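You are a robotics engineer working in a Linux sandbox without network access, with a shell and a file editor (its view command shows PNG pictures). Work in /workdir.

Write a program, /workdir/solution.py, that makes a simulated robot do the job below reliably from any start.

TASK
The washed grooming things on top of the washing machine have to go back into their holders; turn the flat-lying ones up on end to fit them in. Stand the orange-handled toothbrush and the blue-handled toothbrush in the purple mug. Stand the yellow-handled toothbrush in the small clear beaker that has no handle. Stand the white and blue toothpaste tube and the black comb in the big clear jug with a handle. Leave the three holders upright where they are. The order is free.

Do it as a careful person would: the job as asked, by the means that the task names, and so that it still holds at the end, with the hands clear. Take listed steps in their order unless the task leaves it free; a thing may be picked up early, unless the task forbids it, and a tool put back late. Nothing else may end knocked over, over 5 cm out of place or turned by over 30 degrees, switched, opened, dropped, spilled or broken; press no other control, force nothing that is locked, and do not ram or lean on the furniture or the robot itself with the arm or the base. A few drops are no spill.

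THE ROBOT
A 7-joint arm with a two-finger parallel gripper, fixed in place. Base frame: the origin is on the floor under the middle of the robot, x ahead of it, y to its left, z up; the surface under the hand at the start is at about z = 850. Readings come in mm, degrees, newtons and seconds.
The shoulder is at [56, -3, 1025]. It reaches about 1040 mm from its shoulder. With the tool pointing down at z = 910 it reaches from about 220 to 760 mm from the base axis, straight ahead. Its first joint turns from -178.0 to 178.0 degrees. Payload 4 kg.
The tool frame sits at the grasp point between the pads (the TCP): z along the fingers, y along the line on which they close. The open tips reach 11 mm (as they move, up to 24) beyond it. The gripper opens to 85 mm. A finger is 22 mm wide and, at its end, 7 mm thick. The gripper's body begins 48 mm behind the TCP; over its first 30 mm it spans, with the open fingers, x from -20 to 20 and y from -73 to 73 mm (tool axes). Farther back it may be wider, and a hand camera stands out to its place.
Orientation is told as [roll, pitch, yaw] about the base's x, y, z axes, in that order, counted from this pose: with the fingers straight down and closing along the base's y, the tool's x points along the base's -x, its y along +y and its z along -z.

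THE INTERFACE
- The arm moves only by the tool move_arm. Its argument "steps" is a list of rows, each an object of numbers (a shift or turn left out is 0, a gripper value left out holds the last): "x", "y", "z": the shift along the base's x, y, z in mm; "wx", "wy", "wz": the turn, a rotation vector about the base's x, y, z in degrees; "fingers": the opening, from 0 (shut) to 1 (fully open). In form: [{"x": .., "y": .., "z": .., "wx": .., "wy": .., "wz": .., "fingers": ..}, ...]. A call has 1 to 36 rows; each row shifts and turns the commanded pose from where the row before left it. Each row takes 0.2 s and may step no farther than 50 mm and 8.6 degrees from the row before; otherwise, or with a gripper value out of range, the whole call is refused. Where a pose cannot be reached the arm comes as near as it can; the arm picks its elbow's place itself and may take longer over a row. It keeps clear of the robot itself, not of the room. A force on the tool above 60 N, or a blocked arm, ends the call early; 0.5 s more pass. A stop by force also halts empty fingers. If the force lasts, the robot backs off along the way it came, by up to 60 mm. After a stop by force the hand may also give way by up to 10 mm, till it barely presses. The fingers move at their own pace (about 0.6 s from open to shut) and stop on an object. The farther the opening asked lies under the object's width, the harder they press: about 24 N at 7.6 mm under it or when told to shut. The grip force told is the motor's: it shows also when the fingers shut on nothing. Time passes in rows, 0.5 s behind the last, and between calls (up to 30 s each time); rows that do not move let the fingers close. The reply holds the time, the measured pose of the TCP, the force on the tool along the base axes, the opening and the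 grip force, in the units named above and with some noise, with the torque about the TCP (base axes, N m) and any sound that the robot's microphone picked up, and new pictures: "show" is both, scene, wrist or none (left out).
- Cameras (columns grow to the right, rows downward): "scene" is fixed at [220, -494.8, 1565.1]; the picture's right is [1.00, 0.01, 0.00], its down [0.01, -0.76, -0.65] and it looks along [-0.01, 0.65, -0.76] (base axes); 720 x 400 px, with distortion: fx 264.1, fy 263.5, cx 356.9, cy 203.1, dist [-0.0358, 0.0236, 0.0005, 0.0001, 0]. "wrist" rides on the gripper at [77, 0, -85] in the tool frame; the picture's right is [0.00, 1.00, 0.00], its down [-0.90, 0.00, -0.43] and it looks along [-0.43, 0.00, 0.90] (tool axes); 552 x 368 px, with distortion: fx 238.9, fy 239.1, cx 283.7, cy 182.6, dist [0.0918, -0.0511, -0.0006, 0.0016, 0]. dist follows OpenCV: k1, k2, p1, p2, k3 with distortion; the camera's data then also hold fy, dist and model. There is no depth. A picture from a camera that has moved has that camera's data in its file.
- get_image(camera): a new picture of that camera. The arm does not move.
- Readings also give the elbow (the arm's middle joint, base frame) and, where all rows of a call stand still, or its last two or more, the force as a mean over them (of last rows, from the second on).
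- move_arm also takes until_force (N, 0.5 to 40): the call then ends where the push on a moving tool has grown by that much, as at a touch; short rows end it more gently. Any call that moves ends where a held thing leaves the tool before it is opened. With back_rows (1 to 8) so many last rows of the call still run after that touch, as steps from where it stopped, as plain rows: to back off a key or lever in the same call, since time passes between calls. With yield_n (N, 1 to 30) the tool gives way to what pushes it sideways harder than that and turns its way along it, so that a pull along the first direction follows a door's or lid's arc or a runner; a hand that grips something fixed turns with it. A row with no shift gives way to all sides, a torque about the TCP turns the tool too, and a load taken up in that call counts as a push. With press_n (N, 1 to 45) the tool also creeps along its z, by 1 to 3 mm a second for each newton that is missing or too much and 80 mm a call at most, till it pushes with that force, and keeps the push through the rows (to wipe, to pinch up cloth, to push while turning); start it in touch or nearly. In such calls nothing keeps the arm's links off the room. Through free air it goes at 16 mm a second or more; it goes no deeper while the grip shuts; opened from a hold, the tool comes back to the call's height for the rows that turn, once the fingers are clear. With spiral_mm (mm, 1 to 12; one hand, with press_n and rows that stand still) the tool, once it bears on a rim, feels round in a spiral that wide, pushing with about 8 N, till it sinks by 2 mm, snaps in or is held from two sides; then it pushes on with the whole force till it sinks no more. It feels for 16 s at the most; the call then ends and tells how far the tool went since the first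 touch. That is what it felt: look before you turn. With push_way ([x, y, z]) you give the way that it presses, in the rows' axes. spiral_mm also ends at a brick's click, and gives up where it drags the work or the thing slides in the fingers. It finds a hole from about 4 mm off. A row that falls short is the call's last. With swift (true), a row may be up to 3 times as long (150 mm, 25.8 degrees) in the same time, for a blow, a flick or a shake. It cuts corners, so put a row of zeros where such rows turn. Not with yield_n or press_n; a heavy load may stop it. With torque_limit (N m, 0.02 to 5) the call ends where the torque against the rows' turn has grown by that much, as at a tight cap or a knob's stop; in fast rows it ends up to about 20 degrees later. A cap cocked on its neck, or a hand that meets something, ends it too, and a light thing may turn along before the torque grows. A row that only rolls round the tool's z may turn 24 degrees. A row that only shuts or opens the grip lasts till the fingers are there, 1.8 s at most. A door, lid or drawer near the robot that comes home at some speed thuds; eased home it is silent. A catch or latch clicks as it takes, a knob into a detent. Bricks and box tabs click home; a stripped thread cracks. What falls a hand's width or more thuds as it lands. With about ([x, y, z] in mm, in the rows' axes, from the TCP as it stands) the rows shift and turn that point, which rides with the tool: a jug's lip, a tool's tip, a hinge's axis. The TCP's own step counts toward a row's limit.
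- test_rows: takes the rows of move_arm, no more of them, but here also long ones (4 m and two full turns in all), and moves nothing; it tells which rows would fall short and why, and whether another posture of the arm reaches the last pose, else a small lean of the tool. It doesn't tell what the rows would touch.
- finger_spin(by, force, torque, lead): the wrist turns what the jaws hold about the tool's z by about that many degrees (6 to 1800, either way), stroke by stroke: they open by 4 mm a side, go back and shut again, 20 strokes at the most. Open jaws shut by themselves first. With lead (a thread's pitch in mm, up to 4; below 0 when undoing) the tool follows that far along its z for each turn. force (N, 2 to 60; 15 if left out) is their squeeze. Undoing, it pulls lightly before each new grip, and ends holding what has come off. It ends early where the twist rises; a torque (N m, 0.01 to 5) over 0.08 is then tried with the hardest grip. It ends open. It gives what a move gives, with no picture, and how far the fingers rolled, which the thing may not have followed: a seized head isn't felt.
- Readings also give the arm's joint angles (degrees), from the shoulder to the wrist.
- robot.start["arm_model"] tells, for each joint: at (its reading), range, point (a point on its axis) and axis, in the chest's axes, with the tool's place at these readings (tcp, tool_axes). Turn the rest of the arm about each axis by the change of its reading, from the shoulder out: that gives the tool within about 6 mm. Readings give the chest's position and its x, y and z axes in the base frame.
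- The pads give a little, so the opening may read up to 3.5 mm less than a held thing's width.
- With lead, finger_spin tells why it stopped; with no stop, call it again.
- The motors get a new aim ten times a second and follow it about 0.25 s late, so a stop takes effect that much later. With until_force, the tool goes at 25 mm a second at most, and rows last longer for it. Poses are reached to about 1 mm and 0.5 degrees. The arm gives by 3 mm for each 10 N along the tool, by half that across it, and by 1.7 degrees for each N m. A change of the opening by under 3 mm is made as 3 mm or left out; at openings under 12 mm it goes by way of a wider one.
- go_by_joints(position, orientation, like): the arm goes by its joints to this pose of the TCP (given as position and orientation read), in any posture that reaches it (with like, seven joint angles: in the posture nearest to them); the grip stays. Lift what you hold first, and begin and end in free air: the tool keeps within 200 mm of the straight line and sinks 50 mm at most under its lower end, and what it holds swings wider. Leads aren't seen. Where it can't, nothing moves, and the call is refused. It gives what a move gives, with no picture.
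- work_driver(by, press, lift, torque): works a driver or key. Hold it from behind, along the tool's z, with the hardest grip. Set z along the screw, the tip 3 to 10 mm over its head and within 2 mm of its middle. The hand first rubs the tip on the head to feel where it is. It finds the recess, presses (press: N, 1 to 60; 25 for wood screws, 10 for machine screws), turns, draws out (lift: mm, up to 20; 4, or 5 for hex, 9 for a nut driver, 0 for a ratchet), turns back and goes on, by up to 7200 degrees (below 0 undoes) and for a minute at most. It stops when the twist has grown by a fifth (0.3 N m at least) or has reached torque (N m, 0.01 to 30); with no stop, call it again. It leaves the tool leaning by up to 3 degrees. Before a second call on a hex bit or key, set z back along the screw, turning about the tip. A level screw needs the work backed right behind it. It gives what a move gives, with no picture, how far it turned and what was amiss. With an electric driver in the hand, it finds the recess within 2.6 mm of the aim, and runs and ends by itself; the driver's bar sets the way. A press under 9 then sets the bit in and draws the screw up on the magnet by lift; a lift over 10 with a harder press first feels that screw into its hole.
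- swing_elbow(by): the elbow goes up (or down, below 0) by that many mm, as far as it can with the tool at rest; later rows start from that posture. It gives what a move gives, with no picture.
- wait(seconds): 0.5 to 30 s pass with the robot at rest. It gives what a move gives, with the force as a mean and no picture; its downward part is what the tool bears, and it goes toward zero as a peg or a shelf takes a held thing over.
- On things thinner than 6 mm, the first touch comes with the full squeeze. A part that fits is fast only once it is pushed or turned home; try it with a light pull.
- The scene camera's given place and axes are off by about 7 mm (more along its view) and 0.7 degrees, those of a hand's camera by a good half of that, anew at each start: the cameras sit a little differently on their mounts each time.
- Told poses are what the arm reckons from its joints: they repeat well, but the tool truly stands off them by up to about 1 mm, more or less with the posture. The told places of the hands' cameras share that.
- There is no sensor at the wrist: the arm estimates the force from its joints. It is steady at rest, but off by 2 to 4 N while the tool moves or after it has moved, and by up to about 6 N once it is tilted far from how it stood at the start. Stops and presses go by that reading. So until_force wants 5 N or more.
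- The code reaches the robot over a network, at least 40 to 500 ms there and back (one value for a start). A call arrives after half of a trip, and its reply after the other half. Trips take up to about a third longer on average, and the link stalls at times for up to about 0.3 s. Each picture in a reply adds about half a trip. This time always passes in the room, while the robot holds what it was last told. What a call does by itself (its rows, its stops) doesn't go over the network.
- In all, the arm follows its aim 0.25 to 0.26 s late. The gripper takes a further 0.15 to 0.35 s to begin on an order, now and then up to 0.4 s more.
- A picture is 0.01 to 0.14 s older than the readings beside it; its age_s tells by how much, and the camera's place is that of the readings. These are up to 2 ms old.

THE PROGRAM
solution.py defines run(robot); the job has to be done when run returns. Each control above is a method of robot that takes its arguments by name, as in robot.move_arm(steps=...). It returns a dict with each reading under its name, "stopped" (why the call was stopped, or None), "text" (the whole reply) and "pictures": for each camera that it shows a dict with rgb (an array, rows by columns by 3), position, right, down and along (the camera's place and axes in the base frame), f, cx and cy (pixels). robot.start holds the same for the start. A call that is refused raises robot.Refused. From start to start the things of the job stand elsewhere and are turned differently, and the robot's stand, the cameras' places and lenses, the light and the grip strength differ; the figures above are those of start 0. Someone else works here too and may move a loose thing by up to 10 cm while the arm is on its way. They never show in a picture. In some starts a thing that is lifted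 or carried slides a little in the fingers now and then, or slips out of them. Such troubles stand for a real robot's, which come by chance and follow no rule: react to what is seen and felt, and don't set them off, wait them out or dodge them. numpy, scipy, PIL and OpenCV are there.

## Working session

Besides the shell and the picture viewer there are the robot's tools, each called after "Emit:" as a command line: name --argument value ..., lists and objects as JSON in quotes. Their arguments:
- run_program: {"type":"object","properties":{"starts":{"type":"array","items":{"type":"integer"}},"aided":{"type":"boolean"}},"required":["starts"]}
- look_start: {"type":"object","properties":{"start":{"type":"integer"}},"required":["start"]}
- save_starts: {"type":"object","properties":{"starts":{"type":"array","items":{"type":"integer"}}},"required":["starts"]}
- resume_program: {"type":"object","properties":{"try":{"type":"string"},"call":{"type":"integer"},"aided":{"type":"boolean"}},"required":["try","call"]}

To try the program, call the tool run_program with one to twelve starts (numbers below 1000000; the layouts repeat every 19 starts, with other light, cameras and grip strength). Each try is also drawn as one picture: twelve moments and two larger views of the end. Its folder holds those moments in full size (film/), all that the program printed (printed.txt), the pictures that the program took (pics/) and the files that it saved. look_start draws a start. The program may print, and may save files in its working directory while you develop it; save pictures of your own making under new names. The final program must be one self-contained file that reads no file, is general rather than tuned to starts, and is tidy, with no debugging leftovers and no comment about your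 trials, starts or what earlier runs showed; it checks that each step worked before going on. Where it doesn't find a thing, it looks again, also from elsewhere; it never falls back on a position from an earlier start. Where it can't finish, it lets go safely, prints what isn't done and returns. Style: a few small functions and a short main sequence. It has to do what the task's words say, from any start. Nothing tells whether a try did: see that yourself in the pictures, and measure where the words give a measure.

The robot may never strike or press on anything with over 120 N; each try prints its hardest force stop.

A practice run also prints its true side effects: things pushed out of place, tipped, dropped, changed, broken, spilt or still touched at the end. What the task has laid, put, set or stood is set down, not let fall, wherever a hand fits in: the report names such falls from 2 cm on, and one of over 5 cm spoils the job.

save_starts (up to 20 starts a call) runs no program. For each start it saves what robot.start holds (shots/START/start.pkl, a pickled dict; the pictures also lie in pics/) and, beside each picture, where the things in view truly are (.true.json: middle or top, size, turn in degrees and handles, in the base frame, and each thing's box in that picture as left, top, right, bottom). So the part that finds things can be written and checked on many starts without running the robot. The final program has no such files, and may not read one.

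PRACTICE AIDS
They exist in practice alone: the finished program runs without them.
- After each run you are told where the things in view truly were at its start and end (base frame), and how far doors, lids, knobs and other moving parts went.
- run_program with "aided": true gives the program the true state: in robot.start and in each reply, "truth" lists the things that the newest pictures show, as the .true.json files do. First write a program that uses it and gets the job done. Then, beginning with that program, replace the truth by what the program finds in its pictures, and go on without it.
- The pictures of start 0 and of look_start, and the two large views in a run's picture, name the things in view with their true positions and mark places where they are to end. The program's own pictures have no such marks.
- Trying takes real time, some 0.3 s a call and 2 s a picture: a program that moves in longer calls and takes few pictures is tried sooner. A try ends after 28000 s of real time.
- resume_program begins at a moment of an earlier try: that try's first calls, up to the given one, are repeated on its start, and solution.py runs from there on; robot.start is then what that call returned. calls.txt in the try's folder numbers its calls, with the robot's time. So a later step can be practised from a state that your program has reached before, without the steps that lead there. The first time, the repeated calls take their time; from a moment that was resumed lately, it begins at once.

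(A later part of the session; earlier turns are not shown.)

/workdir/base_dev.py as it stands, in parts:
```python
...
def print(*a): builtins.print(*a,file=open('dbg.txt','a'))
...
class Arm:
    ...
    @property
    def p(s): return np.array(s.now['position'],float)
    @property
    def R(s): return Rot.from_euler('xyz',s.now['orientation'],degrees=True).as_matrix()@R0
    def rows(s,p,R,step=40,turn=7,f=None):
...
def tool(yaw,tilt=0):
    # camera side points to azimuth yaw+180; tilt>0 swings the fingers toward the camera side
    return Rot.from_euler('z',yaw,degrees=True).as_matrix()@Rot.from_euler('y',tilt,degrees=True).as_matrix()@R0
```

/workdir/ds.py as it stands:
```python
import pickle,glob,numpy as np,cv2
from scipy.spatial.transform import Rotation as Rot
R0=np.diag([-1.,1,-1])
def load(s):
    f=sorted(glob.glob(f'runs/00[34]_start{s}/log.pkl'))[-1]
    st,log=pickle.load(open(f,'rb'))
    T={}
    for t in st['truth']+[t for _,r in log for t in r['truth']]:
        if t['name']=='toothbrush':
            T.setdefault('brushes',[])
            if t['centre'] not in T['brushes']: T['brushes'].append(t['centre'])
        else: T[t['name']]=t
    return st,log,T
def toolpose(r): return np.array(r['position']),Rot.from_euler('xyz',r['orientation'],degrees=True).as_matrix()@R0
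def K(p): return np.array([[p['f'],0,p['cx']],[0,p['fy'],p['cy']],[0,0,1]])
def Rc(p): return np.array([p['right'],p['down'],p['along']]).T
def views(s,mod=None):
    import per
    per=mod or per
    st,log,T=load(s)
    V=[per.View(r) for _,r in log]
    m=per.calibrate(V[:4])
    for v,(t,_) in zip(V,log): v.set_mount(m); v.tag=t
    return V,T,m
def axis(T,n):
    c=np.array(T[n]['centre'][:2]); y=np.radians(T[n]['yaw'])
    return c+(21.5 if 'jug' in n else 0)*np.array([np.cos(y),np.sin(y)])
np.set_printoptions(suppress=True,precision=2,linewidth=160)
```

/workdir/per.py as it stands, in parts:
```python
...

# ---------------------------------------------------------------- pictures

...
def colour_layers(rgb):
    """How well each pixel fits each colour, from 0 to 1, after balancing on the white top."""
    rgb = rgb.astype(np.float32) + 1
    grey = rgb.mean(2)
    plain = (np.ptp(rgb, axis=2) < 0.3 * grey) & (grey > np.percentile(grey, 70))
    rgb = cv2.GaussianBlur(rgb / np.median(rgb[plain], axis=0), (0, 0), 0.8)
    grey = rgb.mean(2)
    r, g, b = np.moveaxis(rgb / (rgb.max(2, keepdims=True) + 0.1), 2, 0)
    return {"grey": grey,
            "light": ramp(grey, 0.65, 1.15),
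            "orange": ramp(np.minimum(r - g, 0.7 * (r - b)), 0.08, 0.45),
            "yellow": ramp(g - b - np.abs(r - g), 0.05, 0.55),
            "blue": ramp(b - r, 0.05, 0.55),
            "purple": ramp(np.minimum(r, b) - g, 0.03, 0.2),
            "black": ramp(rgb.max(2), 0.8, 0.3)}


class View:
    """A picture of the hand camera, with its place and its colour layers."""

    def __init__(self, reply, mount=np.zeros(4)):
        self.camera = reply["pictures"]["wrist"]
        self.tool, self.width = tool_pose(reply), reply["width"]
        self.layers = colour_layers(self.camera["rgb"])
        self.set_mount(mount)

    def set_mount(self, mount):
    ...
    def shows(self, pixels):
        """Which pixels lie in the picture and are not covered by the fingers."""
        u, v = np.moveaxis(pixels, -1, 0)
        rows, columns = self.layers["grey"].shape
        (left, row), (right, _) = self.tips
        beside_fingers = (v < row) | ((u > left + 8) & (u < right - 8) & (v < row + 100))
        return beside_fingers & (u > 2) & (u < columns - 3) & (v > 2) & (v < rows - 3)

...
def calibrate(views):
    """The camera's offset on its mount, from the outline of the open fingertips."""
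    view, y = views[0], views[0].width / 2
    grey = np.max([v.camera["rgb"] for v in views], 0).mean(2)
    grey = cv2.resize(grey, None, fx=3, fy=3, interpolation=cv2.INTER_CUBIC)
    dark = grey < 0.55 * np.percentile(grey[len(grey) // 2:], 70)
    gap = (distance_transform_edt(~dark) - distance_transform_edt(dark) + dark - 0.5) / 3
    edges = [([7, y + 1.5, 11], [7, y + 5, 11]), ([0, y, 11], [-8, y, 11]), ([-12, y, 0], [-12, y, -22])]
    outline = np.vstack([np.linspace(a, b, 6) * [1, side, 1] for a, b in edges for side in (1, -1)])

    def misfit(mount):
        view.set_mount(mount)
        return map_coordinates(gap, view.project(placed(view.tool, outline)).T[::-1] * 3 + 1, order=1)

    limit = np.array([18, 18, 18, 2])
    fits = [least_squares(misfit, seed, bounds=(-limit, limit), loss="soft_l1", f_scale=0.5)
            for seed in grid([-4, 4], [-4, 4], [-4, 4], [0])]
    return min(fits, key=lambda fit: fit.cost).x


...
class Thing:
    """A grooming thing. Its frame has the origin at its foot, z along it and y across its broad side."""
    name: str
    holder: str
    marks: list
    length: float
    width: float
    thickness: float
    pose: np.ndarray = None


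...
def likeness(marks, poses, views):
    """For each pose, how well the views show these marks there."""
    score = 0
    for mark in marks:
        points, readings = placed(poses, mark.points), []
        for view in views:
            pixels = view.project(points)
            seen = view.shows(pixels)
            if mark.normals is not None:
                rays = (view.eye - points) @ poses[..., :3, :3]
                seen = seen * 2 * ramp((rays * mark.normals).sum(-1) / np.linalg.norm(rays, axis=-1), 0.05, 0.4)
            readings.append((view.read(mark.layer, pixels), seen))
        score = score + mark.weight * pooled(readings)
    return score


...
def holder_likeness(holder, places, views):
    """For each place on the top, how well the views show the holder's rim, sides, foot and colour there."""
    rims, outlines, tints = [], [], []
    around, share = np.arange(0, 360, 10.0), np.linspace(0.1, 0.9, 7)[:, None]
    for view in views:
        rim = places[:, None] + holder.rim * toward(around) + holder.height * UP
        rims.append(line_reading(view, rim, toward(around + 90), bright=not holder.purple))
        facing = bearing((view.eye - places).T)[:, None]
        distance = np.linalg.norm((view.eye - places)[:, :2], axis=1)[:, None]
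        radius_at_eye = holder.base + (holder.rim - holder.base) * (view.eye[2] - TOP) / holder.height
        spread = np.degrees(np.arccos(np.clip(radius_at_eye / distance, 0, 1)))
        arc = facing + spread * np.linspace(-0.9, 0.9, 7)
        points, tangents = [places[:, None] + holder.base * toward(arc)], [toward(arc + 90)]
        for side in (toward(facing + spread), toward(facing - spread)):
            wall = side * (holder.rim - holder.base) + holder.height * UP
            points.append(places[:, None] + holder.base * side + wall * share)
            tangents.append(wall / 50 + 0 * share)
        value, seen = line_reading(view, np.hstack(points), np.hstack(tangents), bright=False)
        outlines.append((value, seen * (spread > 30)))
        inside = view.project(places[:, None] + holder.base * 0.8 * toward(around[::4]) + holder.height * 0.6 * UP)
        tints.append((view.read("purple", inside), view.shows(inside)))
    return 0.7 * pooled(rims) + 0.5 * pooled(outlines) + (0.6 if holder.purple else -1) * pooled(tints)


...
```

```bash
cd /workdir && cat > main.py <<'E'
"""Stand the toothbrushes, the toothpaste tube and the comb in their holders on the washing machine.

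Everything is found with the hand camera, by fitting simple models to its pictures.
Lengths are in mm and angles in degrees. Poses are 4 x 4 matrices, or stacks of them.
"""
from dataclasses import dataclass

import cv2
import numpy as np
from scipy.ndimage import distance_transform_edt, map_coordinates
from scipy.optimize import least_squares
from scipy.spatial.transform import Rotation

TOP = 850.0                                 # height of the washing machine's top
FLOOR = 7.0                                 # thickness of a holder's bottom
SHOULDER = np.array([58.0, 0.0, 1025.0])
UPPER_ARM, FOREARM, HAND = 421.0, 314.0, 310.0
CAMERA = np.array([77.0, 0.0, -85.0])       # in the tool frame
PINCH = np.array([-3.0, 0.0, 18.0])         # where a thing sits between the pads, in the tool frame
OPEN = 85.0
UP = np.array([0.0, 0.0, 1.0])


class Setback(Exception):
    """A step did not work out."""


# ---------------------------------------------------------------- geometry

def turn(axes, *degrees):
    return Rotation.from_euler(axes, np.stack(np.broadcast_arrays(*degrees), -1), degrees=True).as_matrix()


def toward(degrees):
    return np.stack([np.cos(np.radians(degrees)), np.sin(np.radians(degrees)), np.zeros_like(degrees)], -1)


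def bearing(vector):
    return np.degrees(np.arctan2(vector[..., 1], vector[..., 0]))


def length(vector):
    return np.linalg.norm(vector, axis=-1)


def grid(*axes):
    return np.stack(np.meshgrid(*axes, indexing="ij"), -1).reshape(-1, len(axes)).astype(float)


def disc(radius, step):
    offsets = grid(*[np.arange(-(radius // step), radius // step + 1) * step] * 2)
    return offsets[length(offsets) <= radius]


def frame(rotation=np.eye(3), origin=(0.0, 0.0, 0.0)):
    pose = np.zeros(np.broadcast_shapes(rotation.shape[:-2], np.shape(origin)[:-1]) + (4, 4))
    pose[..., :3, :3], pose[..., :3, 3], pose[..., 3, 3] = rotation, origin, 1
    return pose


def shift(offset):
    return frame(origin=offset)


def place(pose):
    return pose[..., :3, 3]


def placed(pose, points):
    return np.asarray(points) @ np.swapaxes(pose[..., :3, :3], -1, -2) + pose[..., None, :3, 3]


def raised(pose, height):
    return shift(np.multiply.outer(height, UP)) @ pose


def on_top(xy):
    return np.c_[xy[:, :2], np.full(len(xy), TOP)]


def close(a, b, mm, degrees):
    angle = np.degrees(Rotation.from_matrix(a[:3, :3] @ b[:3, :3].T).magnitude())
    return length(place(a) - place(b)) < mm and angle < degrees


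def facing(yaw, tilt):
    """The hand's axes. The camera is on the side away from the yaw; a tilt below 0 swings it under the hand."""
    return turn("ZY", yaw, np.add(tilt, 180))


def stance(pose):
    """Place, yaw and tilt of a hand pose. The yaw is counted so that the last joint never passes its stop."""
    azimuth = bearing(place(pose))
    yaw = azimuth - (azimuth + 90 - bearing(pose[..., :3, 1])) % 360
    tilt = np.degrees(np.arctan2(pose[..., 2, 0], -pose[..., 2, 2]))
    return np.concatenate([place(pose), np.stack([yaw, tilt], -1)], -1)


def best_fit(score, seeds, steps, keep=12):
    """The parameters with the best score, and that score: the best seeds are refined in ever smaller steps."""
    values = np.concatenate([score(part) for part in np.array_split(seeds, len(seeds) // 2000 + 1)])
    best = seeds[np.argsort(-values)[:keep]]
    moves = grid(*[[0, -step, step] for step in steps])
    for scale in 0.7 ** np.arange(7):
        tries = best[:, None] + moves * scale
        values = score(tries.reshape(-1, len(steps))).reshape(len(best), -1)
        best = tries[np.arange(len(best)), values.argmax(1)]
    return best[values.max(1).argmax()], values.max()


# ---------------------------------------------------------------- pictures

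def ramp(value, low, high):
    return np.clip((value - low) / (high - low), 0, 1)


def tool_pose(reply):
    return frame(turn("xyz", *reply["orientation"]) @ facing(0, 0), reply["position"])


def tip_reach(opening):
    """How far the fingertips stand beyond the TCP."""
    return np.interp(opening, [0, 30, 45, 65, 85], [24, 23.7, 22, 18, 11])


def colour_layers(rgb):
    """How well each pixel fits each colour, from 0 to 1, after balancing on the white top."""
    rgb = rgb.astype(np.float32) + 1
    grey = rgb.mean(2)
    white = (np.ptp(rgb, axis=2) < 0.3 * grey) & (grey >= np.percentile(grey, 70))
    rgb = cv2.GaussianBlur(rgb / np.median(rgb[white], axis=0), (0, 0), 0.8)
    grey = rgb.mean(2)
    r, g, b = np.moveaxis(rgb / (rgb.max(2, keepdims=True) + 0.1), 2, 0)
    return {"grey": grey,
            "light": ramp(grey, 0.65, 1.15),
            "black": ramp(rgb.max(2), 0.8, 0.3),
            "orange": ramp(np.minimum(r - g, 0.7 * (r - b)), 0.08, 0.45),
            "yellow": ramp(g - b - np.abs(r - g), 0.05, 0.55),
            "blue": ramp(b - r, 0.05, 0.55),
            "purple": ramp(np.minimum(r, b) - g, 0.03, 0.2)}


class View:
    """A picture of the hand camera, with its place and its colour layers."""

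    def __init__(self, reply, mount):
        self.camera, self.tool, self.opening = reply["pictures"]["wrist"], tool_pose(reply), reply["width"]
        self.layers = colour_layers(self.camera["rgb"])
        self.set_mount(mount)

    def set_mount(self, mount):
        """Shift and roll the camera from its told place."""
        axes = np.array([self.camera[name] for name in ("right", "down", "along")]).T
        self.eye, self.axes = self.camera["position"] + axes @ mount[:3], axes @ turn("z", mount[3])
        tips = grid([11], [-self.opening / 2, self.opening / 2], [tip_reach(self.opening)])
        self.tips = self.project(placed(self.tool, tips))

    def project(self, points):
        x, y, z = np.moveaxis((points - self.eye) @ self.axes, -1, 0)
        x, y = np.clip(x / np.maximum(z, 1), -1.4, 1.4), np.clip(y / np.maximum(z, 1), -1, 1)
        k1, k2, p1, p2 = self.camera["dist"][:4]
        r2 = x * x + y * y
        gain = 1 + k1 * r2 + k2 * r2 * r2
        u = x * gain + 2 * p1 * x * y + p2 * (r2 + 2 * x * x)
        v = y * gain + 2 * p2 * x * y + p1 * (r2 + 2 * y * y)
        return np.stack([u * self.camera["f"] + self.camera["cx"], v * self.camera["fy"] + self.camera["cy"]], -1)

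    def shows(self, pixels):
        """Which pixels lie in the picture and are not covered by the fingers."""
        u, v = np.moveaxis(pixels, -1, 0)
        rows, columns = self.layers["grey"].shape
        (left, row), (right, _) = self.tips
        beside_fingers = (v < row) | ((u > left + 8) & (u < right - 8) & (v < row + 100))
        return beside_fingers & (u > 2) & (u < columns - 3) & (v > 2) & (v < rows - 3)

    def read(self, layer, pixels):
        return map_coordinates(self.layers[layer], [pixels[..., 1], pixels[..., 0]], order=1)


def calibrate(views):
    """The camera's offset on its mount, from the outline of the open fingertips."""
    view, y = views[0], views[0].opening / 2
    grey = np.max([v.camera["rgb"] for v in views], 0).mean(2)
    grey = cv2.resize(grey, None, fx=3, fy=3, interpolation=cv2.INTER_CUBIC)
    dark = grey < 0.55 * np.percentile(grey[len(grey) // 2:], 70)
    gap = (distance_transform_edt(~dark) - distance_transform_edt(dark) + dark - 0.5) / 3
    edges = [([7, y + 1.5, 11], [7, y + 5, 11]), ([0, y, 11], [-8, y, 11]), ([-12, y, 0], [-12, y, -22])]
    outline = np.vstack([np.linspace(a, b, 6) * [1, side, 1] for a, b in edges for side in (1, -1)])

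    def misfit(mount):
        view.set_mount(mount)
        return map_coordinates(gap, view.project(placed(view.tool, outline)).T[::-1] * 3 + 1, order=1)

    limit = np.array([18, 18, 18, 2])
    fits = [least_squares(misfit, seed, bounds=(-limit, limit), loss="soft_l1", f_scale=0.5)
            for seed in grid([-4, 4], [-4, 4], [-4, 4], [0])]
    return min(fits, key=lambda fit: fit.cost).x


# ---------------------------------------------------------------- models

@dataclass
class Mark:
    """Points of a thing that should (weight above 0) or should not show a colour."""
    layer: str
    weight: float
    points: np.ndarray
    normals: np.ndarray = None


@dataclass(eq=False)
class Holder:
    """A cup with the radii of its base and rim. Its frame stands on the top, with x toward any handle."""
    name: str
    base: float
    rim: float
    height: float
    purple: bool = False
    handle: np.ndarray = None
    pose: np.ndarray = None

    @property
    def body(self):
        rings = [(self.rim, self.height - 2), ((self.rim + self.base) / 2, self.height / 2), (self.base, FLOOR)]
        wall = np.vstack([(radius - 1) * toward(np.arange(0, 360, 10)) + z * UP for radius, z in rings])
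        return np.vstack([balls(wall, 2)] + ([] if self.handle is None else [balls(self.handle, 8)]))


@dataclass(eq=False)
class Thing:
    """A grooming thing. Its frame has the origin at its foot, z along it and y across its broad side."""
    name: str
    holder: Holder
    marks: list
    body: np.ndarray
    lying: np.ndarray       # its pose when it lies on the origin, with its foot toward -x
    grip_at: float          # how far from its foot it is taken when it lies
    grip_tilt: float
    width: float
    lean: float             # how it should lean when it is let go
    reversible: bool = False
    can_stand: bool = False
    pose: np.ndarray = None
    stowed: bool = False


def balls(centres, radius):
    """Bodies are sets of balls: rows of x, y, z and radius."""
    return np.c_[centres, np.broadcast_to(radius, len(centres))]


def lying_pose(middle, height, slope=0):
    return frame(turn("ZY", 180, -90 - slope), height * UP) @ shift(-middle * UP)


def brush(colour, holder):
    handle, neck = np.linspace(12, 88, 8), np.linspace(106, 140, 5)
    marks = [Mark(colour, 0.7, grid([0], [-2, 2], handle)), Mark(colour, -0.7, grid([0], [-9, 9], handle)),
             Mark(colour, 0.3, grid([0], [0], [3, 6, 93, 96])), Mark(colour, -0.3, grid([0], [0], [-5, -2, 100, 103])),
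             Mark("light", 0.3, grid([0], [0], neck)), Mark("light", -0.3, grid([0], [-8, 8], neck)),
             Mark("blue", 0.5, grid([0], [-8, 0, 8], [162, 171, 180]))]
    axis = grid([0], [0], np.linspace(5, 177, 22))
    body = balls(axis, np.interp(axis[:, 2], [100, 145, 165], [5.5, 4, 10]))
    return Thing(f"{colour} toothbrush", holder, marks, body, lying_pose(50, 6), 112, 30, 10, 15)


def comb(holder):
    along, across = np.linspace(8, 152, 14), [-12, -4, 4, 12]
    marks = [Mark("black", 0.3, grid([0], [-6, 6], along)), Mark("black", -0.3, grid([0], [-24, 24], along)),
             Mark("black", 0.4, grid([0], [-14, 14], along)), Mark("black", -0.4, grid([0], [-18, 18], along)),
             Mark("black", 0.3, grid([0], across, [2, 5, 155, 158])),
             Mark("black", -0.3, grid([0], across, [-5, -2, 162, 165]))]
    body = balls(grid([0], [-13, 0, 13], np.linspace(3, 157, 16)), 3)
    return Thing("comb", holder, marks, body, lying_pose(80, 2.5), 140, 40, 32, 6, reversible=True)


def tube(holder):
    def section(z):
        share = ramp(z, 20, 158)
        return 17.3 - 16 * share ** 1.5, 17 + 7 * share

    def on_faces(weight, *patches):
        y, z = np.vstack([grid(*patch) for patch in patches]).T
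        depth, breadth = section(z)
        x = depth * np.sqrt(np.clip(1 - (y / breadth) ** 2, 0, 1))
        points, normals = np.c_[x, y, z], np.c_[x / depth ** 2, y / breadth ** 2, 0.1 * x / depth ** 2]
        normals /= length(normals)[:, None]
        return Mark("blue", weight, np.r_[points, points * [-1, -1, 1]], np.r_[normals, normals * [-1, -1, 1]])

    name, stripe = np.linspace(78, 123, 6), np.linspace(56, 141, 7)
    marks = [on_faces(0.6, ([-12, -7, 0, 7, 12], [26, 43])),
             on_faces(0.7, ([-6.5, -13.5], name), ([12.2], stripe)),
             on_faces(-0.6, ([-12, -7, 0, 6], [17, 54]), ([-17, 17], [28, 42])),
             on_faces(-0.7, ([-19.5, 0, 7, 17], name), ([-18, -10, -2], [66, 135, 150]))]
    centres = grid([0], [-1, 0, 1], np.linspace(17, 155, 13))
    depth, breadth = section(centres[:, 2])
    centres[:, 1] *= breadth - depth
    return Thing("toothpaste tube", holder, marks, balls(centres, depth), lying_pose(35, 17.5, 6), 130, 30, 46, 0,
                 can_stand=True)


def hand_body(opening):
    y, tip = opening / 2, tip_reach(opening)
    finger = np.array([[6, y + 3, tip - 5, 5], [-6, y + 3, tip - 5, 5], [6, y + 4, tip - 15, 6], [-6, y + 4, tip - 15, 6],
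                       [0, y + 6, tip - 28, 12], [0, y + 16, tip - 46, 16], [0, 0.6 * y + 12, -45, 21],
                       [0, 0.5 * y + 36, -52, 18], [0, 0.25 * y + 46, -75, 19], [0, 18, -90, 32], [55, 25, -148, 27]])
    middle = [[83, 0, -98, 22], [55, 0, -110, 22], [-42, 0, -110, 24], [0, 0, -120, 44], [0, 0, -170, 48], [0, 0, -220, 48]]
    return np.vstack([finger, finger * [1, -1, 1, 1], middle])


def moved(body, pose):
    return balls(placed(pose, body[:, :3]), body[:, 3])


class Scene:
    """The holders and the things, as far as they have been found."""

    def __init__(self, middle):
        handle = np.array([[54, 0, 116], [64, 0, 113], [75, 0, 109], [84, 0, 100], [87, 0, 88],
                           [87, 0, 76], [86, 0, 64], [80, 0, 52], [68, 0, 45], [55, 0, 41]])
        mug = Holder("mug", 30, 37, 88, purple=True)
        jug = Holder("jug", 40, 46.5, 125, handle=handle)
        beaker = Holder("beaker", 26.5, 32.5, 85)
        self.holders = [mug, jug, beaker]
        self.things = [tube(jug), comb(jug), brush("blue", mug), brush("orange", mug), brush("yellow", beaker)]
        self.middle = middle

    def found(self):
        return [item for item in self.holders + self.things if item.pose is not None]

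    def obstacles(self, but=None):
        return np.vstack([np.zeros((0, 4))] + [moved(item.body, item.pose) for item in self.found() if item is not but])

    def ceiling(self):
        """The height above which the hand and its load are clear of everything."""
        return max((self.obstacles() @ [0, 0, 1, 1]).max(initial=0), TOP + 125) + 25


# ---------------------------------------------------------------- finding

def pooled(readings):
    """The mean of (values, seen) pairs over the views; it falls where little is seen."""
    total = sum((values * seen).sum(-1) for values, seen in readings)
    count = sum(seen.sum(-1) for _, seen in readings)
    return total / (count + 0.25 * readings[0][1].shape[-1])


def likeness(marks, poses, views):
    """For each pose, how well the views show these marks there."""
    score = 0
    for mark in marks:
        points, readings = placed(poses, mark.points), []
        for view in views:
            pixels = view.project(points)
            seen = view.shows(pixels)
            if mark.normals is not None:
                rays = (view.eye - points) @ poses[..., :3, :3]
                seen = seen * 2 * ramp((rays * mark.normals).sum(-1) / length(rays), 0.05, 0.4)
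            readings.append((view.read(mark.layer, pixels), seen))
        score = score + mark.weight * pooled(readings)
    return score


def line_reading(view, points, tangents, bright=False):
    """Along a curve in space: how clearly the view shows an edge, or a bright line, on it."""
    pixels = view.project(points)
    along = view.project(points + tangents) - pixels
    along *= 2.2 / (length(along)[..., None] + 1e-6)
    left, right = (view.read("grey", pixels + along[..., ::-1] * side) for side in ([1, -1], [-1, 1]))
    step = np.abs(left - right)
    if bright:
        value = (view.read("grey", pixels) - (left + right) / 2) / (0.012 + 0.3 * step)
    else:
        value = (step - np.abs(view.read("grey", pixels + along) - view.read("grey", pixels - along))) / (0.04 + 0.7 * step)
    return np.tanh(value), view.shows(pixels)


def holder_likeness(holder, places, views):
    """For each place on the top, how well the views show the holder's rim, sides, foot and colour there."""
    rims, outlines, tints = [], [], []
    around, share, places = np.arange(0, 360, 10.0), np.linspace(0.1, 0.9, 7)[:, None], places[:, None]
    for view in views:
        rim = places + holder.rim * toward(around) + holder.height * UP
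        rims.append(line_reading(view, rim, toward(around + 90), bright=not holder.purple))
        front = bearing(view.eye - places)
        radius_at_eye = holder.base + (holder.rim - holder.base) * (view.eye[2] - TOP) / holder.height
        spread = np.degrees(np.arccos(np.clip(radius_at_eye / length((view.eye - places)[..., :2]), 0, 1)))
        arc = front + spread * np.linspace(-0.9, 0.9, 7)
        points, tangents = [places + holder.base * toward(arc)], [toward(arc + 90)]
        for side in (toward(front + spread), toward(front - spread)):
            wall = side * (holder.rim - holder.base) + holder.height * UP
            points.append(places + holder.base * side + wall * share)
            tangents.append(np.repeat(wall / 50, len(share), 1))
        value, seen = line_reading(view, np.hstack(points), np.hstack(tangents))
        outlines.append((value, seen * (spread > 30)))
        inside = view.project(places + 0.8 * holder.base * toward(around[::4]) + 0.6 * holder.height * UP)
        tints.append((view.read("purple", inside), view.shows(inside)))
    return 0.7 * pooled(rims) + 0.5 * pooled(outlines) + (0.6 if holder.purple else -1) * pooled(tints)


def locate_holder(holder, views, places):
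    """The holder's likeliest pose at these places, and how well it fits."""
    xy, score = best_fit(lambda p: holder_likeness(holder, on_top(p), views), places, [2.5, 2.5])
    poses = frame(turn("z", np.arange(0, 360, 4.0)), [*xy, TOP])
    if holder.handle is None:
        return poses[0], score
    points, readings = placed(poses, holder.handle), []
    tangents = np.gradient(points, axis=1) / 10
    for view in views:
        across = np.cross(tangents, points - view.eye)
        readings += [line_reading(view, points + side * across / length(across)[..., None], tangents) for side in (-5, 5)]
    return poses[pooled(readings).argmax()], score


def locate_loose(thing, views, places):
    """The thing's likeliest pose at these places on the top, and how well it fits."""
    def fit(rest):
        def poses(p):
            return frame(turn("z", p[:, 2]), on_top(p)) @ rest

        patch = [Mark(thing.marks[0].layer, 1, grid([0], [-3, 0, 3], [-6, 0, 6]) + thing.marks[0].points.mean(0))]
        spots = np.c_[places, np.zeros(len(places))]
        spots = spots[np.argsort(-likeness(patch, poses(spots), views))[:1500 if thing.reversible else 300]]
        seeds = np.vstack([spots + [0, 0, yaw] for yaw in range(0, 360, 15)])
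        params, score = best_fit(lambda p: likeness(thing.marks, poses(p), views), seeds, [4, 4, 6], keep=30)
        return poses(params[None])[0], score

    return max(map(fit, [thing.lying] + [np.eye(4)] * thing.can_stand), key=lambda found: found[1])


def locate_stowed(thing, views):
    """The thing's likeliest pose in its holder, and how well it fits."""
    holder = thing.holder

    def poses(p):
        foot, axis = np.c_[p[:, :2], np.full(len(p), FLOOR)], np.c_[p[:, 2:4] - p[:, :2], np.full(len(p), holder.height - FLOOR)]
        lean = np.degrees(np.arccos(axis[:, 2] / length(axis)))
        return shift(place(holder.pose)) @ frame(turn("ZYZ", bearing(axis), lean, p[:, 4] - bearing(axis)), foot)

    def score(p):
        outside = ramp(length(p[:, :2]) - holder.base, -4, 20) + ramp(length(p[:, 2:4]) - holder.rim, -4, 20)
        return likeness(thing.marks, poses(p), views) - outside

    seeds = np.array([[*foot, *crossing, roll] for foot in disc(holder.base - 4, 11)
                      for crossing in disc(holder.rim - 4, 7) for roll in range(0, 180, 30)])
    params, value = best_fit(score, seeds, [6, 6, 4, 4, 15])
    return poses(params[None])[0], value


def locate_held(thing, held, view):
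    """The thing's pose in the tool frame, after any slide or swing between the pads, and how well it fits."""
    def poses(p):
        return frame(turn("y", p[:, 1]), PINCH) @ shift(-PINCH) @ held @ shift(np.outer(-p[:, 0], UP))

    def score(p):
        return likeness(thing.marks, view.tool @ poses(p), [view]) - 0.002 * np.abs(p).sum(1)

    params, value = best_fit(score, grid(np.arange(-30, 51, 3), np.arange(-60, 31, 3)), [2, 2])
    return poses(params[None])[0], value


# ---------------------------------------------------------------- planning

def clearance(body, poses, obstacles):
    """The body's least gap to the obstacles, at each pose and on the way straight up from it."""
    x, y, z = np.moveaxis(placed(poses, body[:, :3]), -1, 0).astype(np.float32)
    gaps = np.full(x.shape, 60, np.float32)
    for ox, oy, oz, radius in obstacles.tolist():
        if x.min() - 60 < ox < x.max() + 60 and y.min() - 60 < oy < y.max() + 60:
            gaps = np.minimum(gaps, np.sqrt((x - ox) ** 2 + (y - oy) ** 2 + np.maximum(z - oz, 0) ** 2) - radius)
    return (gaps - body[:, 3]).min(-1)


def aloft(poses, body, ceiling):
    """The poses, raised as far as it takes to have the body above the ceiling."""
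    lowest = (placed(poses, body[:, :3])[..., 2] - body[:, 3]).min(-1)
    return raised(poses, np.maximum(ceiling - lowest, 0))


def wrist(poses):
    """From the shoulder to the wrist."""
    return place(poses) - HAND * poses[..., :3, 2] - SHOULDER


def within_reach(poses):
    """The poses, drawn level toward the shoulder where the arm is too short for them."""
    arm = wrist(poses)
    allowed = np.sqrt(np.maximum((UPPER_ARM + FOREARM - 12) ** 2 - arm[..., 2] ** 2, 0))
    return shift(-np.maximum(length(arm[..., :2]) - allowed, 0)[..., None] * toward(bearing(arm))) @ poses


def strain(poses):
    """A cost that rises steeply toward the ends of the arm's reach and of its wrist joints."""
    span = length(wrist(poses))
    forearm = np.arccos(np.clip((FOREARM ** 2 + span ** 2 - UPPER_ARM ** 2) / (2 * FOREARM * span), -1, 1))
    bend = np.degrees(np.arccos((wrist(poses) * poses[..., :3, 2]).sum(-1) / span) - forearm)
    heading = bearing(place(poses)) - stance(poses)[..., 3]
    margins = [(UPPER_ARM + FOREARM - 15 - span) / 10, (span - 300) / 20, (110 - bend) / 4, (heading - 10) / 6, (350 - heading) / 6]
    return np.exp(-np.array(margins)).sum(0) + 0.001 * heading


def crowding(gap):
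    return 3 * np.exp(-gap / 7)


def grips_lying(thing):
    """Hand poses that pinch a lying thing at the top's level, slanting back over its upper end."""
    ends = [thing.pose] + [thing.pose @ frame(turn("x", 180), 160 * UP)] * thing.reversible
    for pose in ends:
        for tilt, along in grid(np.arange(thing.grip_tilt, 0, -10), thing.grip_at + np.array([-8, 0, 8])):
            spot = on_top(placed(pose, [along * UP]))[0]
            hand = frame(facing(bearing(pose[:3, 2]), tilt), spot + UP) @ shift([11, 0, -tip_reach(thing.width)])
            cost = 0.015 * (thing.grip_tilt - tilt + abs(thing.grip_at - along))
            yield hand, np.linalg.inv(hand) @ pose, thing.width + 22, cost


def grips_standing(thing):
    """Hand poses that take the standing tube near its top, by its faces or else by its edges."""
    for quarter, skew in grid(range(4), range(-20, 21, 5)):
        pose = thing.pose @ frame(turn("z", 90 * quarter + skew))
        hand = frame(facing(bearing(pose[:3, 0]), -45), place(pose) + thing.grip_at * UP) @ shift([0, 0, -12])
        held = np.linalg.inv(hand) @ pose @ frame(turn("z", -90 * quarter))
        by_faces = 1 - quarter % 2
        yield hand, held, 60 if not by_faces else 78, 0.5 * by_faces + (skew / 25) ** 2


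def upright(pose):
    return pose[2, 2] > 0.7


def plan_grip(scene, thing):
    """The best grip: the hand's pose, the thing's pose in the tool frame and the opening to come with."""
    obstacles, ceiling = scene.obstacles(but=thing), scene.ceiling()

    def cost(grip):
        hand, held, opening, preference = grip
        lifted = aloft(hand, moved(thing.body, held), ceiling)
        return preference + strain(hand) + strain(lifted) + crowding(clearance(hand_body(opening), hand, obstacles))

    return min((grips_standing if upright(thing.pose) else grips_lying)(thing), key=cost)[:3]


def setting_poses(thing, held, p):
    """Hand poses that set the held thing's foot on its holder's floor, by foot offset, yaw and lean."""
    slant = np.degrees(np.arctan2(-held[0, 2], -held[2, 2]))
    foot = place(thing.holder.pose) + np.c_[p[:, :2], FLOOR + 1 + thing.body[0, 3] * np.abs(np.sin(np.radians(p[:, 3])))]
    return frame(facing(p[:, 2], p[:, 3] - slant), foot) @ shift(-place(held))


def plan_setting(scene, thing, held, opening):
    """The foot offset, yaw and lean that leave the most room for the hand and the thing."""
    holder, obstacles, ceiling = thing.holder, scene.obstacles(but=thing), scene.ceiling()
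    load, hand = moved(thing.body, held), hand_body(opening)
    hand = np.vstack([hand, hand[-8:] - [0, 0, 35, 0]])
    more_to_come = any(other.holder is holder and not other.stowed for other in scene.things if other is not thing)
    aside = (holder.base - thing.body[0, 3] - 6) * toward(bearing(place(holder.pose)))[:2]

    def score(p):
        poses = setting_poses(thing, held, p)
        cost = strain(poses) + strain(aloft(poses, load, ceiling)) + ((p[:, 3] - thing.lean) / 20) ** 2
        cost += crowding(clearance(hand, poses, obstacles)) + crowding(2 * clearance(load, poses, obstacles))
        return -cost - more_to_come * 0.03 * length(p[:, :2] - aside) - 10 * ramp(length(p[:, :2]), holder.base - 8, holder.base)

    seeds = np.array([[*foot, yaw, thing.lean] for foot in disc(holder.base - 9, 8) for yaw in range(0, 360, 12)])
    return best_fit(score, seeds, [3, 3, 5, 4], keep=3)[0]


def viewpoint(target, heading, tilt, distance):
    """The hand pose from which the camera has the target in the clear upper part of its picture."""
    sight = CAMERA + distance * turn("y", -13) @ UP
    return within_reach(frame(facing(bearing(target) + heading, tilt), target) @ shift(-sight))


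# ---------------------------------------------------------------- the arm

def straight(start, end, mm, degrees):
    """Hand poses from one pose to another, in steps of at most this size."""
    a, b = stance(start), stance(end)
    count = int(max(length((b - a)[:3]) / mm, length((b - a)[3:]) / degrees)) + 1
    steps = np.linspace(a, b, count + 1)[1:]
    return frame(facing(steps[:, 3], steps[:, 4]), steps[:, :3])


class Arm:
    def __init__(self, robot):
        self.robot, self.reply, self.mount = robot, robot.start, np.zeros(4)
        self.thing = self.held = None   # what is in the hand, and its pose in the tool frame

    @property
    def pose(self):
        return tool_pose(self.reply)

    @property
    def opening(self):
        return self.reply["width"]

    def follow(self, poses, **options):
        """Pass through the poses, one in each row. False if something stopped the arm."""
        for part in np.array_split(poses, (len(poses) - 1) // 36 + 1):
            before = np.concatenate([[self.pose], part[:-1]])
            turns = Rotation.from_matrix((part @ np.linalg.inv(before))[:, :3, :3]).as_rotvec(degrees=True)
            rows = np.hstack([place(part) - place(before), turns]).tolist()
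            self.reply = self.robot.move_arm(steps=[dict(zip(("x", "y", "z", "wx", "wy", "wz"), row)) for row in rows], **options)
            if self.thing and self.opening < 2:
                self.thing = None
                raise Setback("it slipped out of the fingers")
            if self.reply["stopped"] or not close(self.pose, part[-1], 8, 2):
                return False
        return True

    def move(self, goal, mm=25):
        if not self.follow(straight(self.pose, goal, mm, 6)):
            raise Setback("the arm did not get where it should")

    def feel(self, goal, mm):
        """Go gently toward the goal. False if the hand or its load met something on the way."""
        return self.follow(straight(self.pose, goal, mm, 2), until_force=6)

    def travel(self, goal, ceiling):
        """Rise above the ceiling and go to over the goal. The hand is level during a long turn."""
        body = hand_body(self.opening)
        if self.thing:
            body = np.vstack([body, moved(self.thing.body, self.held)])
        stops = [self.pose, aloft(self.pose, body, ceiling), aloft(goal, body, ceiling)]
        a, b = stance(stops[1]), stance(stops[2])
        if abs(a[3] - b[3]) > 120:
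            stops[2:2] = [frame(facing(bearing(a + b) + end[3] - bearing(end), 0), (a + b)[:3] / 2) for end in (a, b)]
        legs = [straight(start, end, 28, 6.5) for start, end in zip(stops, stops[1:])]
        if not self.follow(within_reach(np.concatenate([legs[0], aloft(np.concatenate(legs[1:]), body, ceiling)]))):
            raise Setback("the arm did not get where it should")

    def straighten(self, azimuth):
        """Take up a plain posture, with the elbow up and the empty hand open above the top."""
        self.reply = self.robot.go_by_joints(position=(430 * toward(azimuth) + (TOP + 350) * UP).tolist(),
                                             orientation=[0, 0, azimuth - 40], like=[azimuth, 10, 0, 70, 0, 100, 140])

    def open(self, opening):
        self.reply = self.robot.move_arm(steps=[{"fingers": min(opening / OPEN, 1.0)}])

    def look(self):
        self.reply = self.robot.move_arm(steps=[{"z": 0.0}], show="wrist")
        return View(self.reply, self.mount)

    def look_from(self, poses, ceiling):
        views = []
        for pose in poses:
            self.travel(pose, ceiling)
            views.append(self.look())
        return views


# ---------------------------------------------------------------- looking

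def sweep(arm, scene, stations):
    """Pictures from high above the top, at these bearings from its middle and distances from the base."""
    azimuths, radii = (np.array(stations) + [bearing(scene.middle), 0]).T
    poses = frame(facing(azimuths - 20, -12), radii[:, None] * toward(azimuths) + (TOP + 340) * UP)
    return arm.look_from(poses, scene.ceiling())


def inspect(arm, scene, pose):
    """Two close pictures of a place, from different sides."""
    target = place(pose) + 70 * UP
    return arm.look_from([viewpoint(target, -20, -25, 310), viewpoint(target, -75, -25, 310)], scene.ceiling())


def around(pose, radius, step=4):
    return place(pose)[:2] + disc(radius, step)


def get_bearings(arm, scene):
    """Calibrate the hand camera, and find the middle of the things that are easy to see."""
    arm.move(raised(arm.pose, TOP + 350 - place(arm.pose)[2]))
    arm.straighten(float(bearing(scene.middle)))
    views = sweep(arm, scene, [(-20, 420), (0, 480), (20, 420)])
    arm.mount = calibrate(views)
    for view in views:
        view.set_mount(arm.mount)
    finds = [locate_loose(thing, views, around(shift(scene.middle), 550)) for thing in scene.things]
    spots = [place(pose) for pose, score in finds if score > 0.5]
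    if spots:
        scene.middle = 640 * toward(np.mean([f(bearing(np.array(spots))) for f in (min, max)]))


def find_holder(arm, scene, holder, views):
    """Try the likeliest places in the views with a close look, until the holder is seen there."""
    places, holder.pose = around(shift(scene.middle), 430, 5), None
    ruled_out = [place(other.pose) for other in scene.holders if other.pose is not None]
    for _ in range(3):
        for spot in ruled_out:
            places = places[length(places - spot[:2]) > 55]
        guess, _ = locate_holder(holder, views, places)
        pose, score = locate_holder(holder, inspect(arm, scene, guess), around(guess, 25))
        if score > (0.7 if holder.purple else 0.25):
            holder.pose = pose
            return
        ruled_out.append(place(guess))


def survey(arm, scene):
    """Find the holders and all things that are not in them yet."""
    views = sweep(arm, scene, [(35, 370), (5, 350), (-25, 370), (-20, 540), (5, 540), (28, 540)])
    for holder in scene.holders:
        find_holder(arm, scene, holder, views)
    for thing in scene.things:
        if not thing.stowed:
            pose, score = locate_loose(thing, views, around(shift(scene.middle), 430))
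            thing.pose = pose if score > 0.3 else None


def follow_up(thing, views):
    """Find a loose thing again near its last place."""
    pose, score = locate_loose(thing, views, around(thing.pose @ shift(thing.marks[0].points.mean(0)), 120))
    if score < 0.25:
        raise Setback("it is no longer where it was")
    thing.pose = pose


# ---------------------------------------------------------------- the job

def come_over(arm, scene, thing):
    """Bring the open hand just over the thing, checking on the way that it is still there. Gives the grip."""
    for _ in range(4):
        if upright(thing.pose):
            follow_up(thing, inspect(arm, scene, thing.pose))
        hand, held, opening = plan_grip(scene, thing)
        arm.travel(hand, scene.ceiling())
        arm.open(opening)
        if upright(thing.pose):
            return hand, held
        for height in (130, 50):
            arm.move(raised(hand, height))
            follow_up(thing, [arm.look()])
            before, (hand, held, _) = hand, plan_grip(scene, thing)
            if not close(before, hand, 12, 12):
                break
        else:
            return hand, held
    raise Setback("it does not stay in one place")


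def pick(arm, scene, thing):
    hand, held = come_over(arm, scene, thing)
    if upright(thing.pose):
        arm.move(raised(hand, 60))
        if not arm.feel(hand, 5):
            raise Setback("the fingers met something")
    else:
        arm.move(raised(hand, 20), 15)
        if arm.feel(raised(hand, -10), 2) or abs(place(arm.pose)[2] - place(hand)[2]) > 6:
            raise Setback("the fingers did not come down on the top")
        arm.move(raised(arm.pose, 0.8 + tip_reach(thing.width) - tip_reach(arm.opening)))
    arm.open(0)
    if not 3 < arm.opening < thing.width + 6:
        raise Setback("the fingers missed it")
    arm.thing, arm.held, thing.pose = thing, held, None


def let_go(arm):
    arm.thing = None
    arm.open(arm.opening + 16)
    arm.move(arm.pose @ shift(-35 * UP), 12)


def stand(arm, scene, thing):
    holder = thing.holder
    arm.move(raised(arm.pose, 40), 10)
    arm.held, _ = locate_held(thing, arm.held, arm.look())
    choice = plan_setting(scene, thing, arm.held, arm.opening + 16)
    goal = setting_poses(thing, arm.held, choice[None])[0]
    arm.travel(shift(-100 * toward(choice[2])) @ goal @ shift([0, 50, 0]), scene.ceiling())
    view = arm.look()
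    locate_holder(holder, [view], around(holder.pose, 120))
    arm.held, _ = locate_held(thing, arm.held, view)
    goal = setting_poses(thing, arm.held, choice[None])[0]
    arm.travel(goal, scene.ceiling())
    arm.move(raised(goal, holder.height + 10))
    view = arm.look()
    locate_holder(holder, [view], around(holder.pose, 120))
    arm.held, _ = locate_held(thing, arm.held, view)
    goal = setting_poses(thing, arm.held, choice[None])[0]
    arm.move(raised(goal, holder.height + 5))
    arm.feel(goal, 5)
    thing.pose = arm.pose @ arm.held
    let_go(arm)


def check(arm, scene, thing):
    holder = thing.holder
    views = inspect(arm, scene, holder.pose)
    holder.pose, _ = locate_holder(holder, views, around(holder.pose, 25))
    thing.stowed = True
    for other in scene.things:
        if other.holder is holder and other.stowed:
            other.pose, _ = locate_stowed(other, views)


def run(robot):
    arm = Arm(robot)
    scene = Scene(640 * toward(bearing(place(arm.pose))))
    get_bearings(arm, scene)
    survey(arm, scene)
    for thing in scene.things:
        try:
            pick(arm, scene, thing)
            stand(arm, scene, thing)
            arm.travel(arm.pose, scene.ceiling())
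            arm.open(OPEN)
            check(arm, scene, thing)
        except Setback as setback:
            print(f"{thing.name}: {setback}")
            arm.travel(arm.pose, scene.ceiling())
            arm.open(OPEN)
E
cat > devwrap.py <<'E'


# ---- development logging
import pickle as _pk, time as _t, traceback as _tb
np.set_printoptions(suppress=True, precision=1, linewidth=200)
_LOG=[]; _T0=_t.time()
def _note(*a):
    with open('dbg.txt','a') as f: print(f'[{len(_LOG)} {_t.time()-_T0:.0f}s]',*a,file=f)
def _fmt(x):
    if isinstance(x,np.ndarray) and x.shape==(4,4):
        return f'<{x[:3,3].round(1)} z-az {bearing(x[:3,2]):.0f} lean {np.degrees(np.arccos(np.clip(x[2,2],-1,1))):.0f} x-az {bearing(x[:3,0]):.0f}>'
    if isinstance(x,(tuple,list)): return ' '.join(map(_fmt,x))
    if isinstance(x,(float,np.floating)): return f'{x:.2f}'
    return str(x)
_EST=[]
def _wrap(name):
    f=globals()[name]
    def g(*a,**k):
        t=_t.time(); r=f(*a,**k)
        who=[x.name for x in a if isinstance(x,(Thing,Holder))]
        _note(name,*who,_fmt(r),f'({_t.time()-t:.1f}s)'); _EST.append((len(_LOG),name,who,r)); return r
    globals()[name]=g
for _n in ('calibrate','locate_holder','locate_loose','locate_stowed','locate_held','plan_grip','plan_setting'):
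    if _n in globals(): _wrap(_n)
class _Proxy:
    def __init__(s,r): s._r=r; s.start=r.start; s.Refused=r.Refused
    def __getattr__(s,n):
        def g(**k):
            r=getattr(s._r,n)(**k); _LOG.append((n,k,dict(r)))
            if 'position' in r and not r.get('pictures'):
                _note('  ',n,len(k.get('steps',[])),'t',r['time_s'],stance(tool_pose(r)),'j',np.round(r['joint angles']).astype(int).tolist(),'F',r['ft_force'],'w',r['width'],r['stopped'] or '',r.get('sound') or '')
            return r
        return g
_run=run
def run(robot):
    try: _run(_Proxy(robot))
    except Exception: _note(_tb.format_exc()); print(_tb.format_exc()[-600:])
    finally: _pk.dump((robot.start,_LOG,_EST),open('log.pkl','wb'))
E
cat > mk.sh <<'E'
cat main.py devwrap.py > solution.py && python3 -c "import solution"
E
sh mk.sh; python3 - <<'E'
from main import *
from base_dev import tool
print(np.allclose(facing(30,-40),tool(30,-40)), stance(frame(facing(30,-40),[100,200,0])), stance(frame(facing(100,40),[100,200,0])))
b=brush('blue',None); print(b.lying.round(2)); print(tube(None).lying.round(2))
E
```

```text
True [100. 200.   0.  30. -40.] [ 100.  200.    0. -260.   40.]
[[ -0.  -0.   1. -50.]
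 [  0.  -1.  -0.   0.]
 [  1.   0.   0.   6.]
 [  0.   0.   0.   1.]]
[[  0.1   -0.     0.99 -34.81]
 [ -0.    -1.    -0.     0.  ]
 [  0.99   0.    -0.1   21.16]
 [  0.     0.     0.     1.  ]]
```

```bash
cd /workdir && sed -i 's/        by_faces = 1 - quarter % 2/        by_edges = quarter % 2 == 0/; s/60 if not by_faces else 78, 0.5 \* by_faces/78 if by_edges else 60, 0.5 * by_edges/' main.py && sh mk.sh
```

```text
(no output)
```

Emit:
run_program --starts '[0]' --aided true

```text
start 0: the program ran to its end; ended at 18 s after 8 calls; force stops 0; side effects: none; picture: runs/005_start0/film.png
truly, at the start (base frame, mm): toothbrush middle [421.0, -221.0, 856.0], turned 22.0 degrees; purple tooth mug middle [679.0, -16.0, 894.0], turned -98.0 degrees; toothbrush middle [510.0, -229.0, 856.0], turned 22.0 degrees; mint paste tube middle [506.0, 224.0, 929.0], turned -176.0 degrees; measuring jug middle [638.0, -225.0, 913.0], turned -167.0 degrees; comb middle [574.0, -10.0, 852.0], turned 63.0 degrees; toothbrush middle [461.0, 6.0, 856.0], turned 22.0 degrees; rinsing beaker middle [732.0, 201.0, 893.0], turned 142.0 degrees; washing machine programme dial middle [324.0, 10.0, 760.0], turned to 0.0 degrees (shut 0.0, open 300.0); washing machine soap drawer middle [427.0, 195.0, 747.0], slid to 0.0 (shut 0.0, open 160.0)
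truly, at the end (base frame, mm): toothbrush middle [421.0, -221.0, 856.0], turned 22.0 degrees; purple tooth mug middle [679.0, -16.0, 894.0], turned -98.0 degrees; toothbrush middle [510.0, -229.0, 856.0], turned 22.0 degrees; mint paste tube middle [506.0, 224.0, 929.0], turned -176.0 degrees; measuring jug middle [638.0, -225.0, 913.0], turned -167.0 degrees; comb middle [574.0, -10.0, 852.0], turned 63.0 degrees; toothbrush middle [461.0, 6.0, 856.0], turned 22.0 degrees; rinsing beaker middle [732.0, 201.0, 893.0], turned 142.0 degrees
truly, parts that move: washing machine programme dial turns from 0 (shut) to 300 (open) degrees: 0 at the start, 0 to 0 on the way, 0 at the end; washing machine soap drawer slides from 0 (shut) to 160 (open) mm: 0 at the start, 0 to 0 on the way, 0 at the end
    self.J, dct = approx_derivative(
                  ~~~~~~~~~~~~~~~~~^
        self.fun_wrapped, self.x, f0=self.f, **finite_diff_options
        ^^^^^^^^^^^^^^^^^^^^^^^^^^^^^^^^^^^^^^^^^^^^^^^^^^^^^^^^^^
    )
    ^
    raise ValueError("`f0` passed has more than 1 dimension.")
ValueError: `f0` passed has more than 1 dimension.
```

```bash
cd /workdir && python3 - <<'E'
s=open('main.py').read()
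s=s.replace('''    return Rotation.from_euler(axes, np.stack(np.broadcast_arrays(*degrees), -1), degrees=True).as_matrix()
''','''    angles = np.stack(np.broadcast_arrays(*degrees), -1)
    return Rotation.from_euler(axes, angles.reshape(-1, len(axes)), degrees=True).as_matrix().reshape(angles.shape[:-1] + (3, 3))
''')
open('main.py','w').write(s)
E
sh mk.sh; cat > off.py <<'E'
from main import *
import ds,time
np.set_printoptions(suppress=True,precision=1)
st,log,T=ds.load(3)
V=[View(r,np.zeros(4)) for _,r in log]; m=calibrate(V[:4]); [v.set_mount(m) for v in V]
sc=Scene(640*toward(42.))
for h in sc.holders:
    t=time.time(); h.pose,s=locate_holder(h,V[:4],around(shift(sc.middle),430,5)); print(h.name,place(h.pose),s,time.time()-t)
for th in sc.things:
    t=time.time(); th.pose,s=locate_loose(th,V[:4],around(shift(sc.middle),430)); print(th.name,place(th.pose),s,time.time()-t)
for th in sc.things:
    t=time.time(); hand,held,o=plan_grip(sc,th); th.pose=None; c=plan_setting(sc,th,held,30); g=setting_poses(th,held,c[None])[0]; th.pose=g@held; th.stowed=True
    print(th.name,stance(hand),place(held),c,stance(g),time.time()-t)
t=time.time();print(locate_stowed(th,V[4:6])[1],locate_held(th,held,V[0])[1],time.time()-t)
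E
python3 off.py
```

```text
mug [560.1 349.5 850. ] 1.2346388996926354 1.8055038452148438
jug [667.5 177.9 850. ] 0.5364927185835896 1.6300930976867676
beaker [293.4 462.6 850. ] 0.45552125222818296 1.655794382095337
toothpaste tube [426.5 515.8 850. ] 0.6443467309622465 2.4744255542755127
comb [531.9 250.5 852.5] 0.6605419207468516 2.741211414337158
blue toothbrush [497.2 163.4 856. ] 0.9088276355192664 0.4269230365753174
orange toothbrush [427.7 106.4 856. ] 0.886548379222769 0.5473027229309082
yellow toothbrush [294.2 294.1 856. ] 0.779978351128028 0.4066038131713867
toothpaste tube [418.4 518.3 988.5 -17.1 -45. ] [ 91.9   0.  103.9] [ 11.    2.8 335.1  -1.2] [668.1 185.5 996.6 -24.9 -46.2] 0.47304582595825195
comb [519.4 263.1 876.8 -45.   30. ] [111.   -0.   92.2] [-11.  -19.8  60.9   3.4] [ 648.8  144.2 1001.6 -299.1  -56.6] 0.5609903335571289
blue toothbrush [566.   94.5 876.4 -45.   10. ] [92.3  0.  37. ] [-1.3  0.  -3.2  9. ] [554.  349.8 958.2  -3.2 -71. ] 0.31724071502685547
orange toothbrush [502.2  31.9 876.4 -45.   10. ] [100.2   0.   38.4] [-19.6  -2.3  83.2   6.7] [ 539.6  339.3  965.6 -276.8  -73.3] 0.2939901351928711
yellow toothbrush [376.5 214.6 877.2 -44.   30. ] [88.5  0.  75.6] [-6.6 -2.5 16.4 13.1] [291.9 461.6 975.5  16.4 -46.9] 0.20782923698425293
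0.0 0.04013273177253007 0.3351783752441406
```

```bash
cd /workdir && sed -i 's|(110 - bend) / 4|(114 - bend) / 3|; s|cost = 0.015 \* (thing.grip_tilt - tilt + abs(thing.grip_at - along))|cost = 0.03 * (thing.grip_tilt - tilt + abs(thing.grip_at - along))|' main.py && sh mk.sh
```

```text
(no output)
```

Emit:
run_program --starts '[0]' --aided true

```text
start 0: the program ran to its end; ended at 344 s after 157 calls; force stops 0; side effects: none; picture: runs/006_start0/film.png
truly, at the start (base frame, mm): toothbrush middle [421.0, -221.0, 856.0], turned 22.0 degrees; purple tooth mug middle [679.0, -16.0, 894.0], turned -98.0 degrees; toothbrush middle [510.0, -229.0, 856.0], turned 22.0 degrees; mint paste tube middle [506.0, 224.0, 929.0], turned -176.0 degrees; measuring jug middle [638.0, -225.0, 913.0], turned -167.0 degrees; comb middle [574.0, -10.0, 852.0], turned 63.0 degrees; toothbrush middle [461.0, 6.0, 856.0], turned 22.0 degrees; rinsing beaker middle [732.0, 201.0, 893.0], turned 142.0 degrees; washing machine programme dial middle [324.0, 10.0, 760.0], turned to 0.0 degrees (shut 0.0, open 300.0); washing machine soap drawer middle [427.0, 195.0, 747.0], slid to 0.0 (shut 0.0, open 160.0)
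truly, at the end (base frame, mm): toothbrush middle [698.0, -31.0, 940.0], turned -59.0 degrees; purple tooth mug middle [679.0, -16.0, 894.0], turned -98.0 degrees; toothbrush middle [691.0, -40.0, 936.0], turned -44.0 degrees; mint paste tube middle [617.0, -213.0, 933.0], turned 122.0 degrees; measuring jug middle [638.0, -225.0, 913.0], turned -167.0 degrees; comb middle [574.0, -10.0, 852.0], turned 63.0 degrees; toothbrush middle [753.0, 185.0, 939.0], turned -20.0 degrees; rinsing beaker middle [732.0, 201.0, 893.0], turned 142.0 degrees; hair wax jar lid middle [770.0, 100.0, 883.0], turned -90.0 degrees; hair wax jar middle [770.0, 100.0, 867.0], turned -90.0 degrees; vitamin jar middle [962.0, 324.0, 1259.0], turned -95.0 degrees; hand soap bottle pump middle [957.0, 336.0, 963.0], slid to -0.0 (shut 0.0, open 13.0); vitamin jar lid middle [962.0, 324.0, 1306.0], turned -95.0 degrees; floss picks box middle [996.0, 383.0, 1293.0], turned -91.0 degrees; washing machine soap drawer middle [427.0, 195.0, 747.0], slid to 0.0 (shut 0.0, open 160.0); hand soap bottle middle [962.0, 332.0, 868.0], turned -130.0 degrees
truly, parts that move: washing machine programme dial turns from 0 (shut) to 300 (open) degrees: 0 at the start, 0 to 0 on the way, 0 at the end; washing machine soap drawer slides from 0 (shut) to 160 (open) mm: 0 at the start, 0 to 0 on the way, 0 at the end; washer tap lever turns from 0 (shut) to 90 (open) degrees: 90 at the start, 90 to 90 on the way, 90 at the end; hand soap bottle pump slides from 0 (shut) to 13 (open) mm: -0 at the start, -0 to -0 on the way, -0 at the end; ultrasonic cleaner lid turns from 0 (shut) to 100 (open) degrees: -0 at the start, -0 to -0 on the way, -0 at the end; ultrasonic cleaner start button slides from 0 (shut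) to 3 (open) mm: -0 at the start, -0 to -0 on the way, -0 at the end
comb: it does not stay in one place
```

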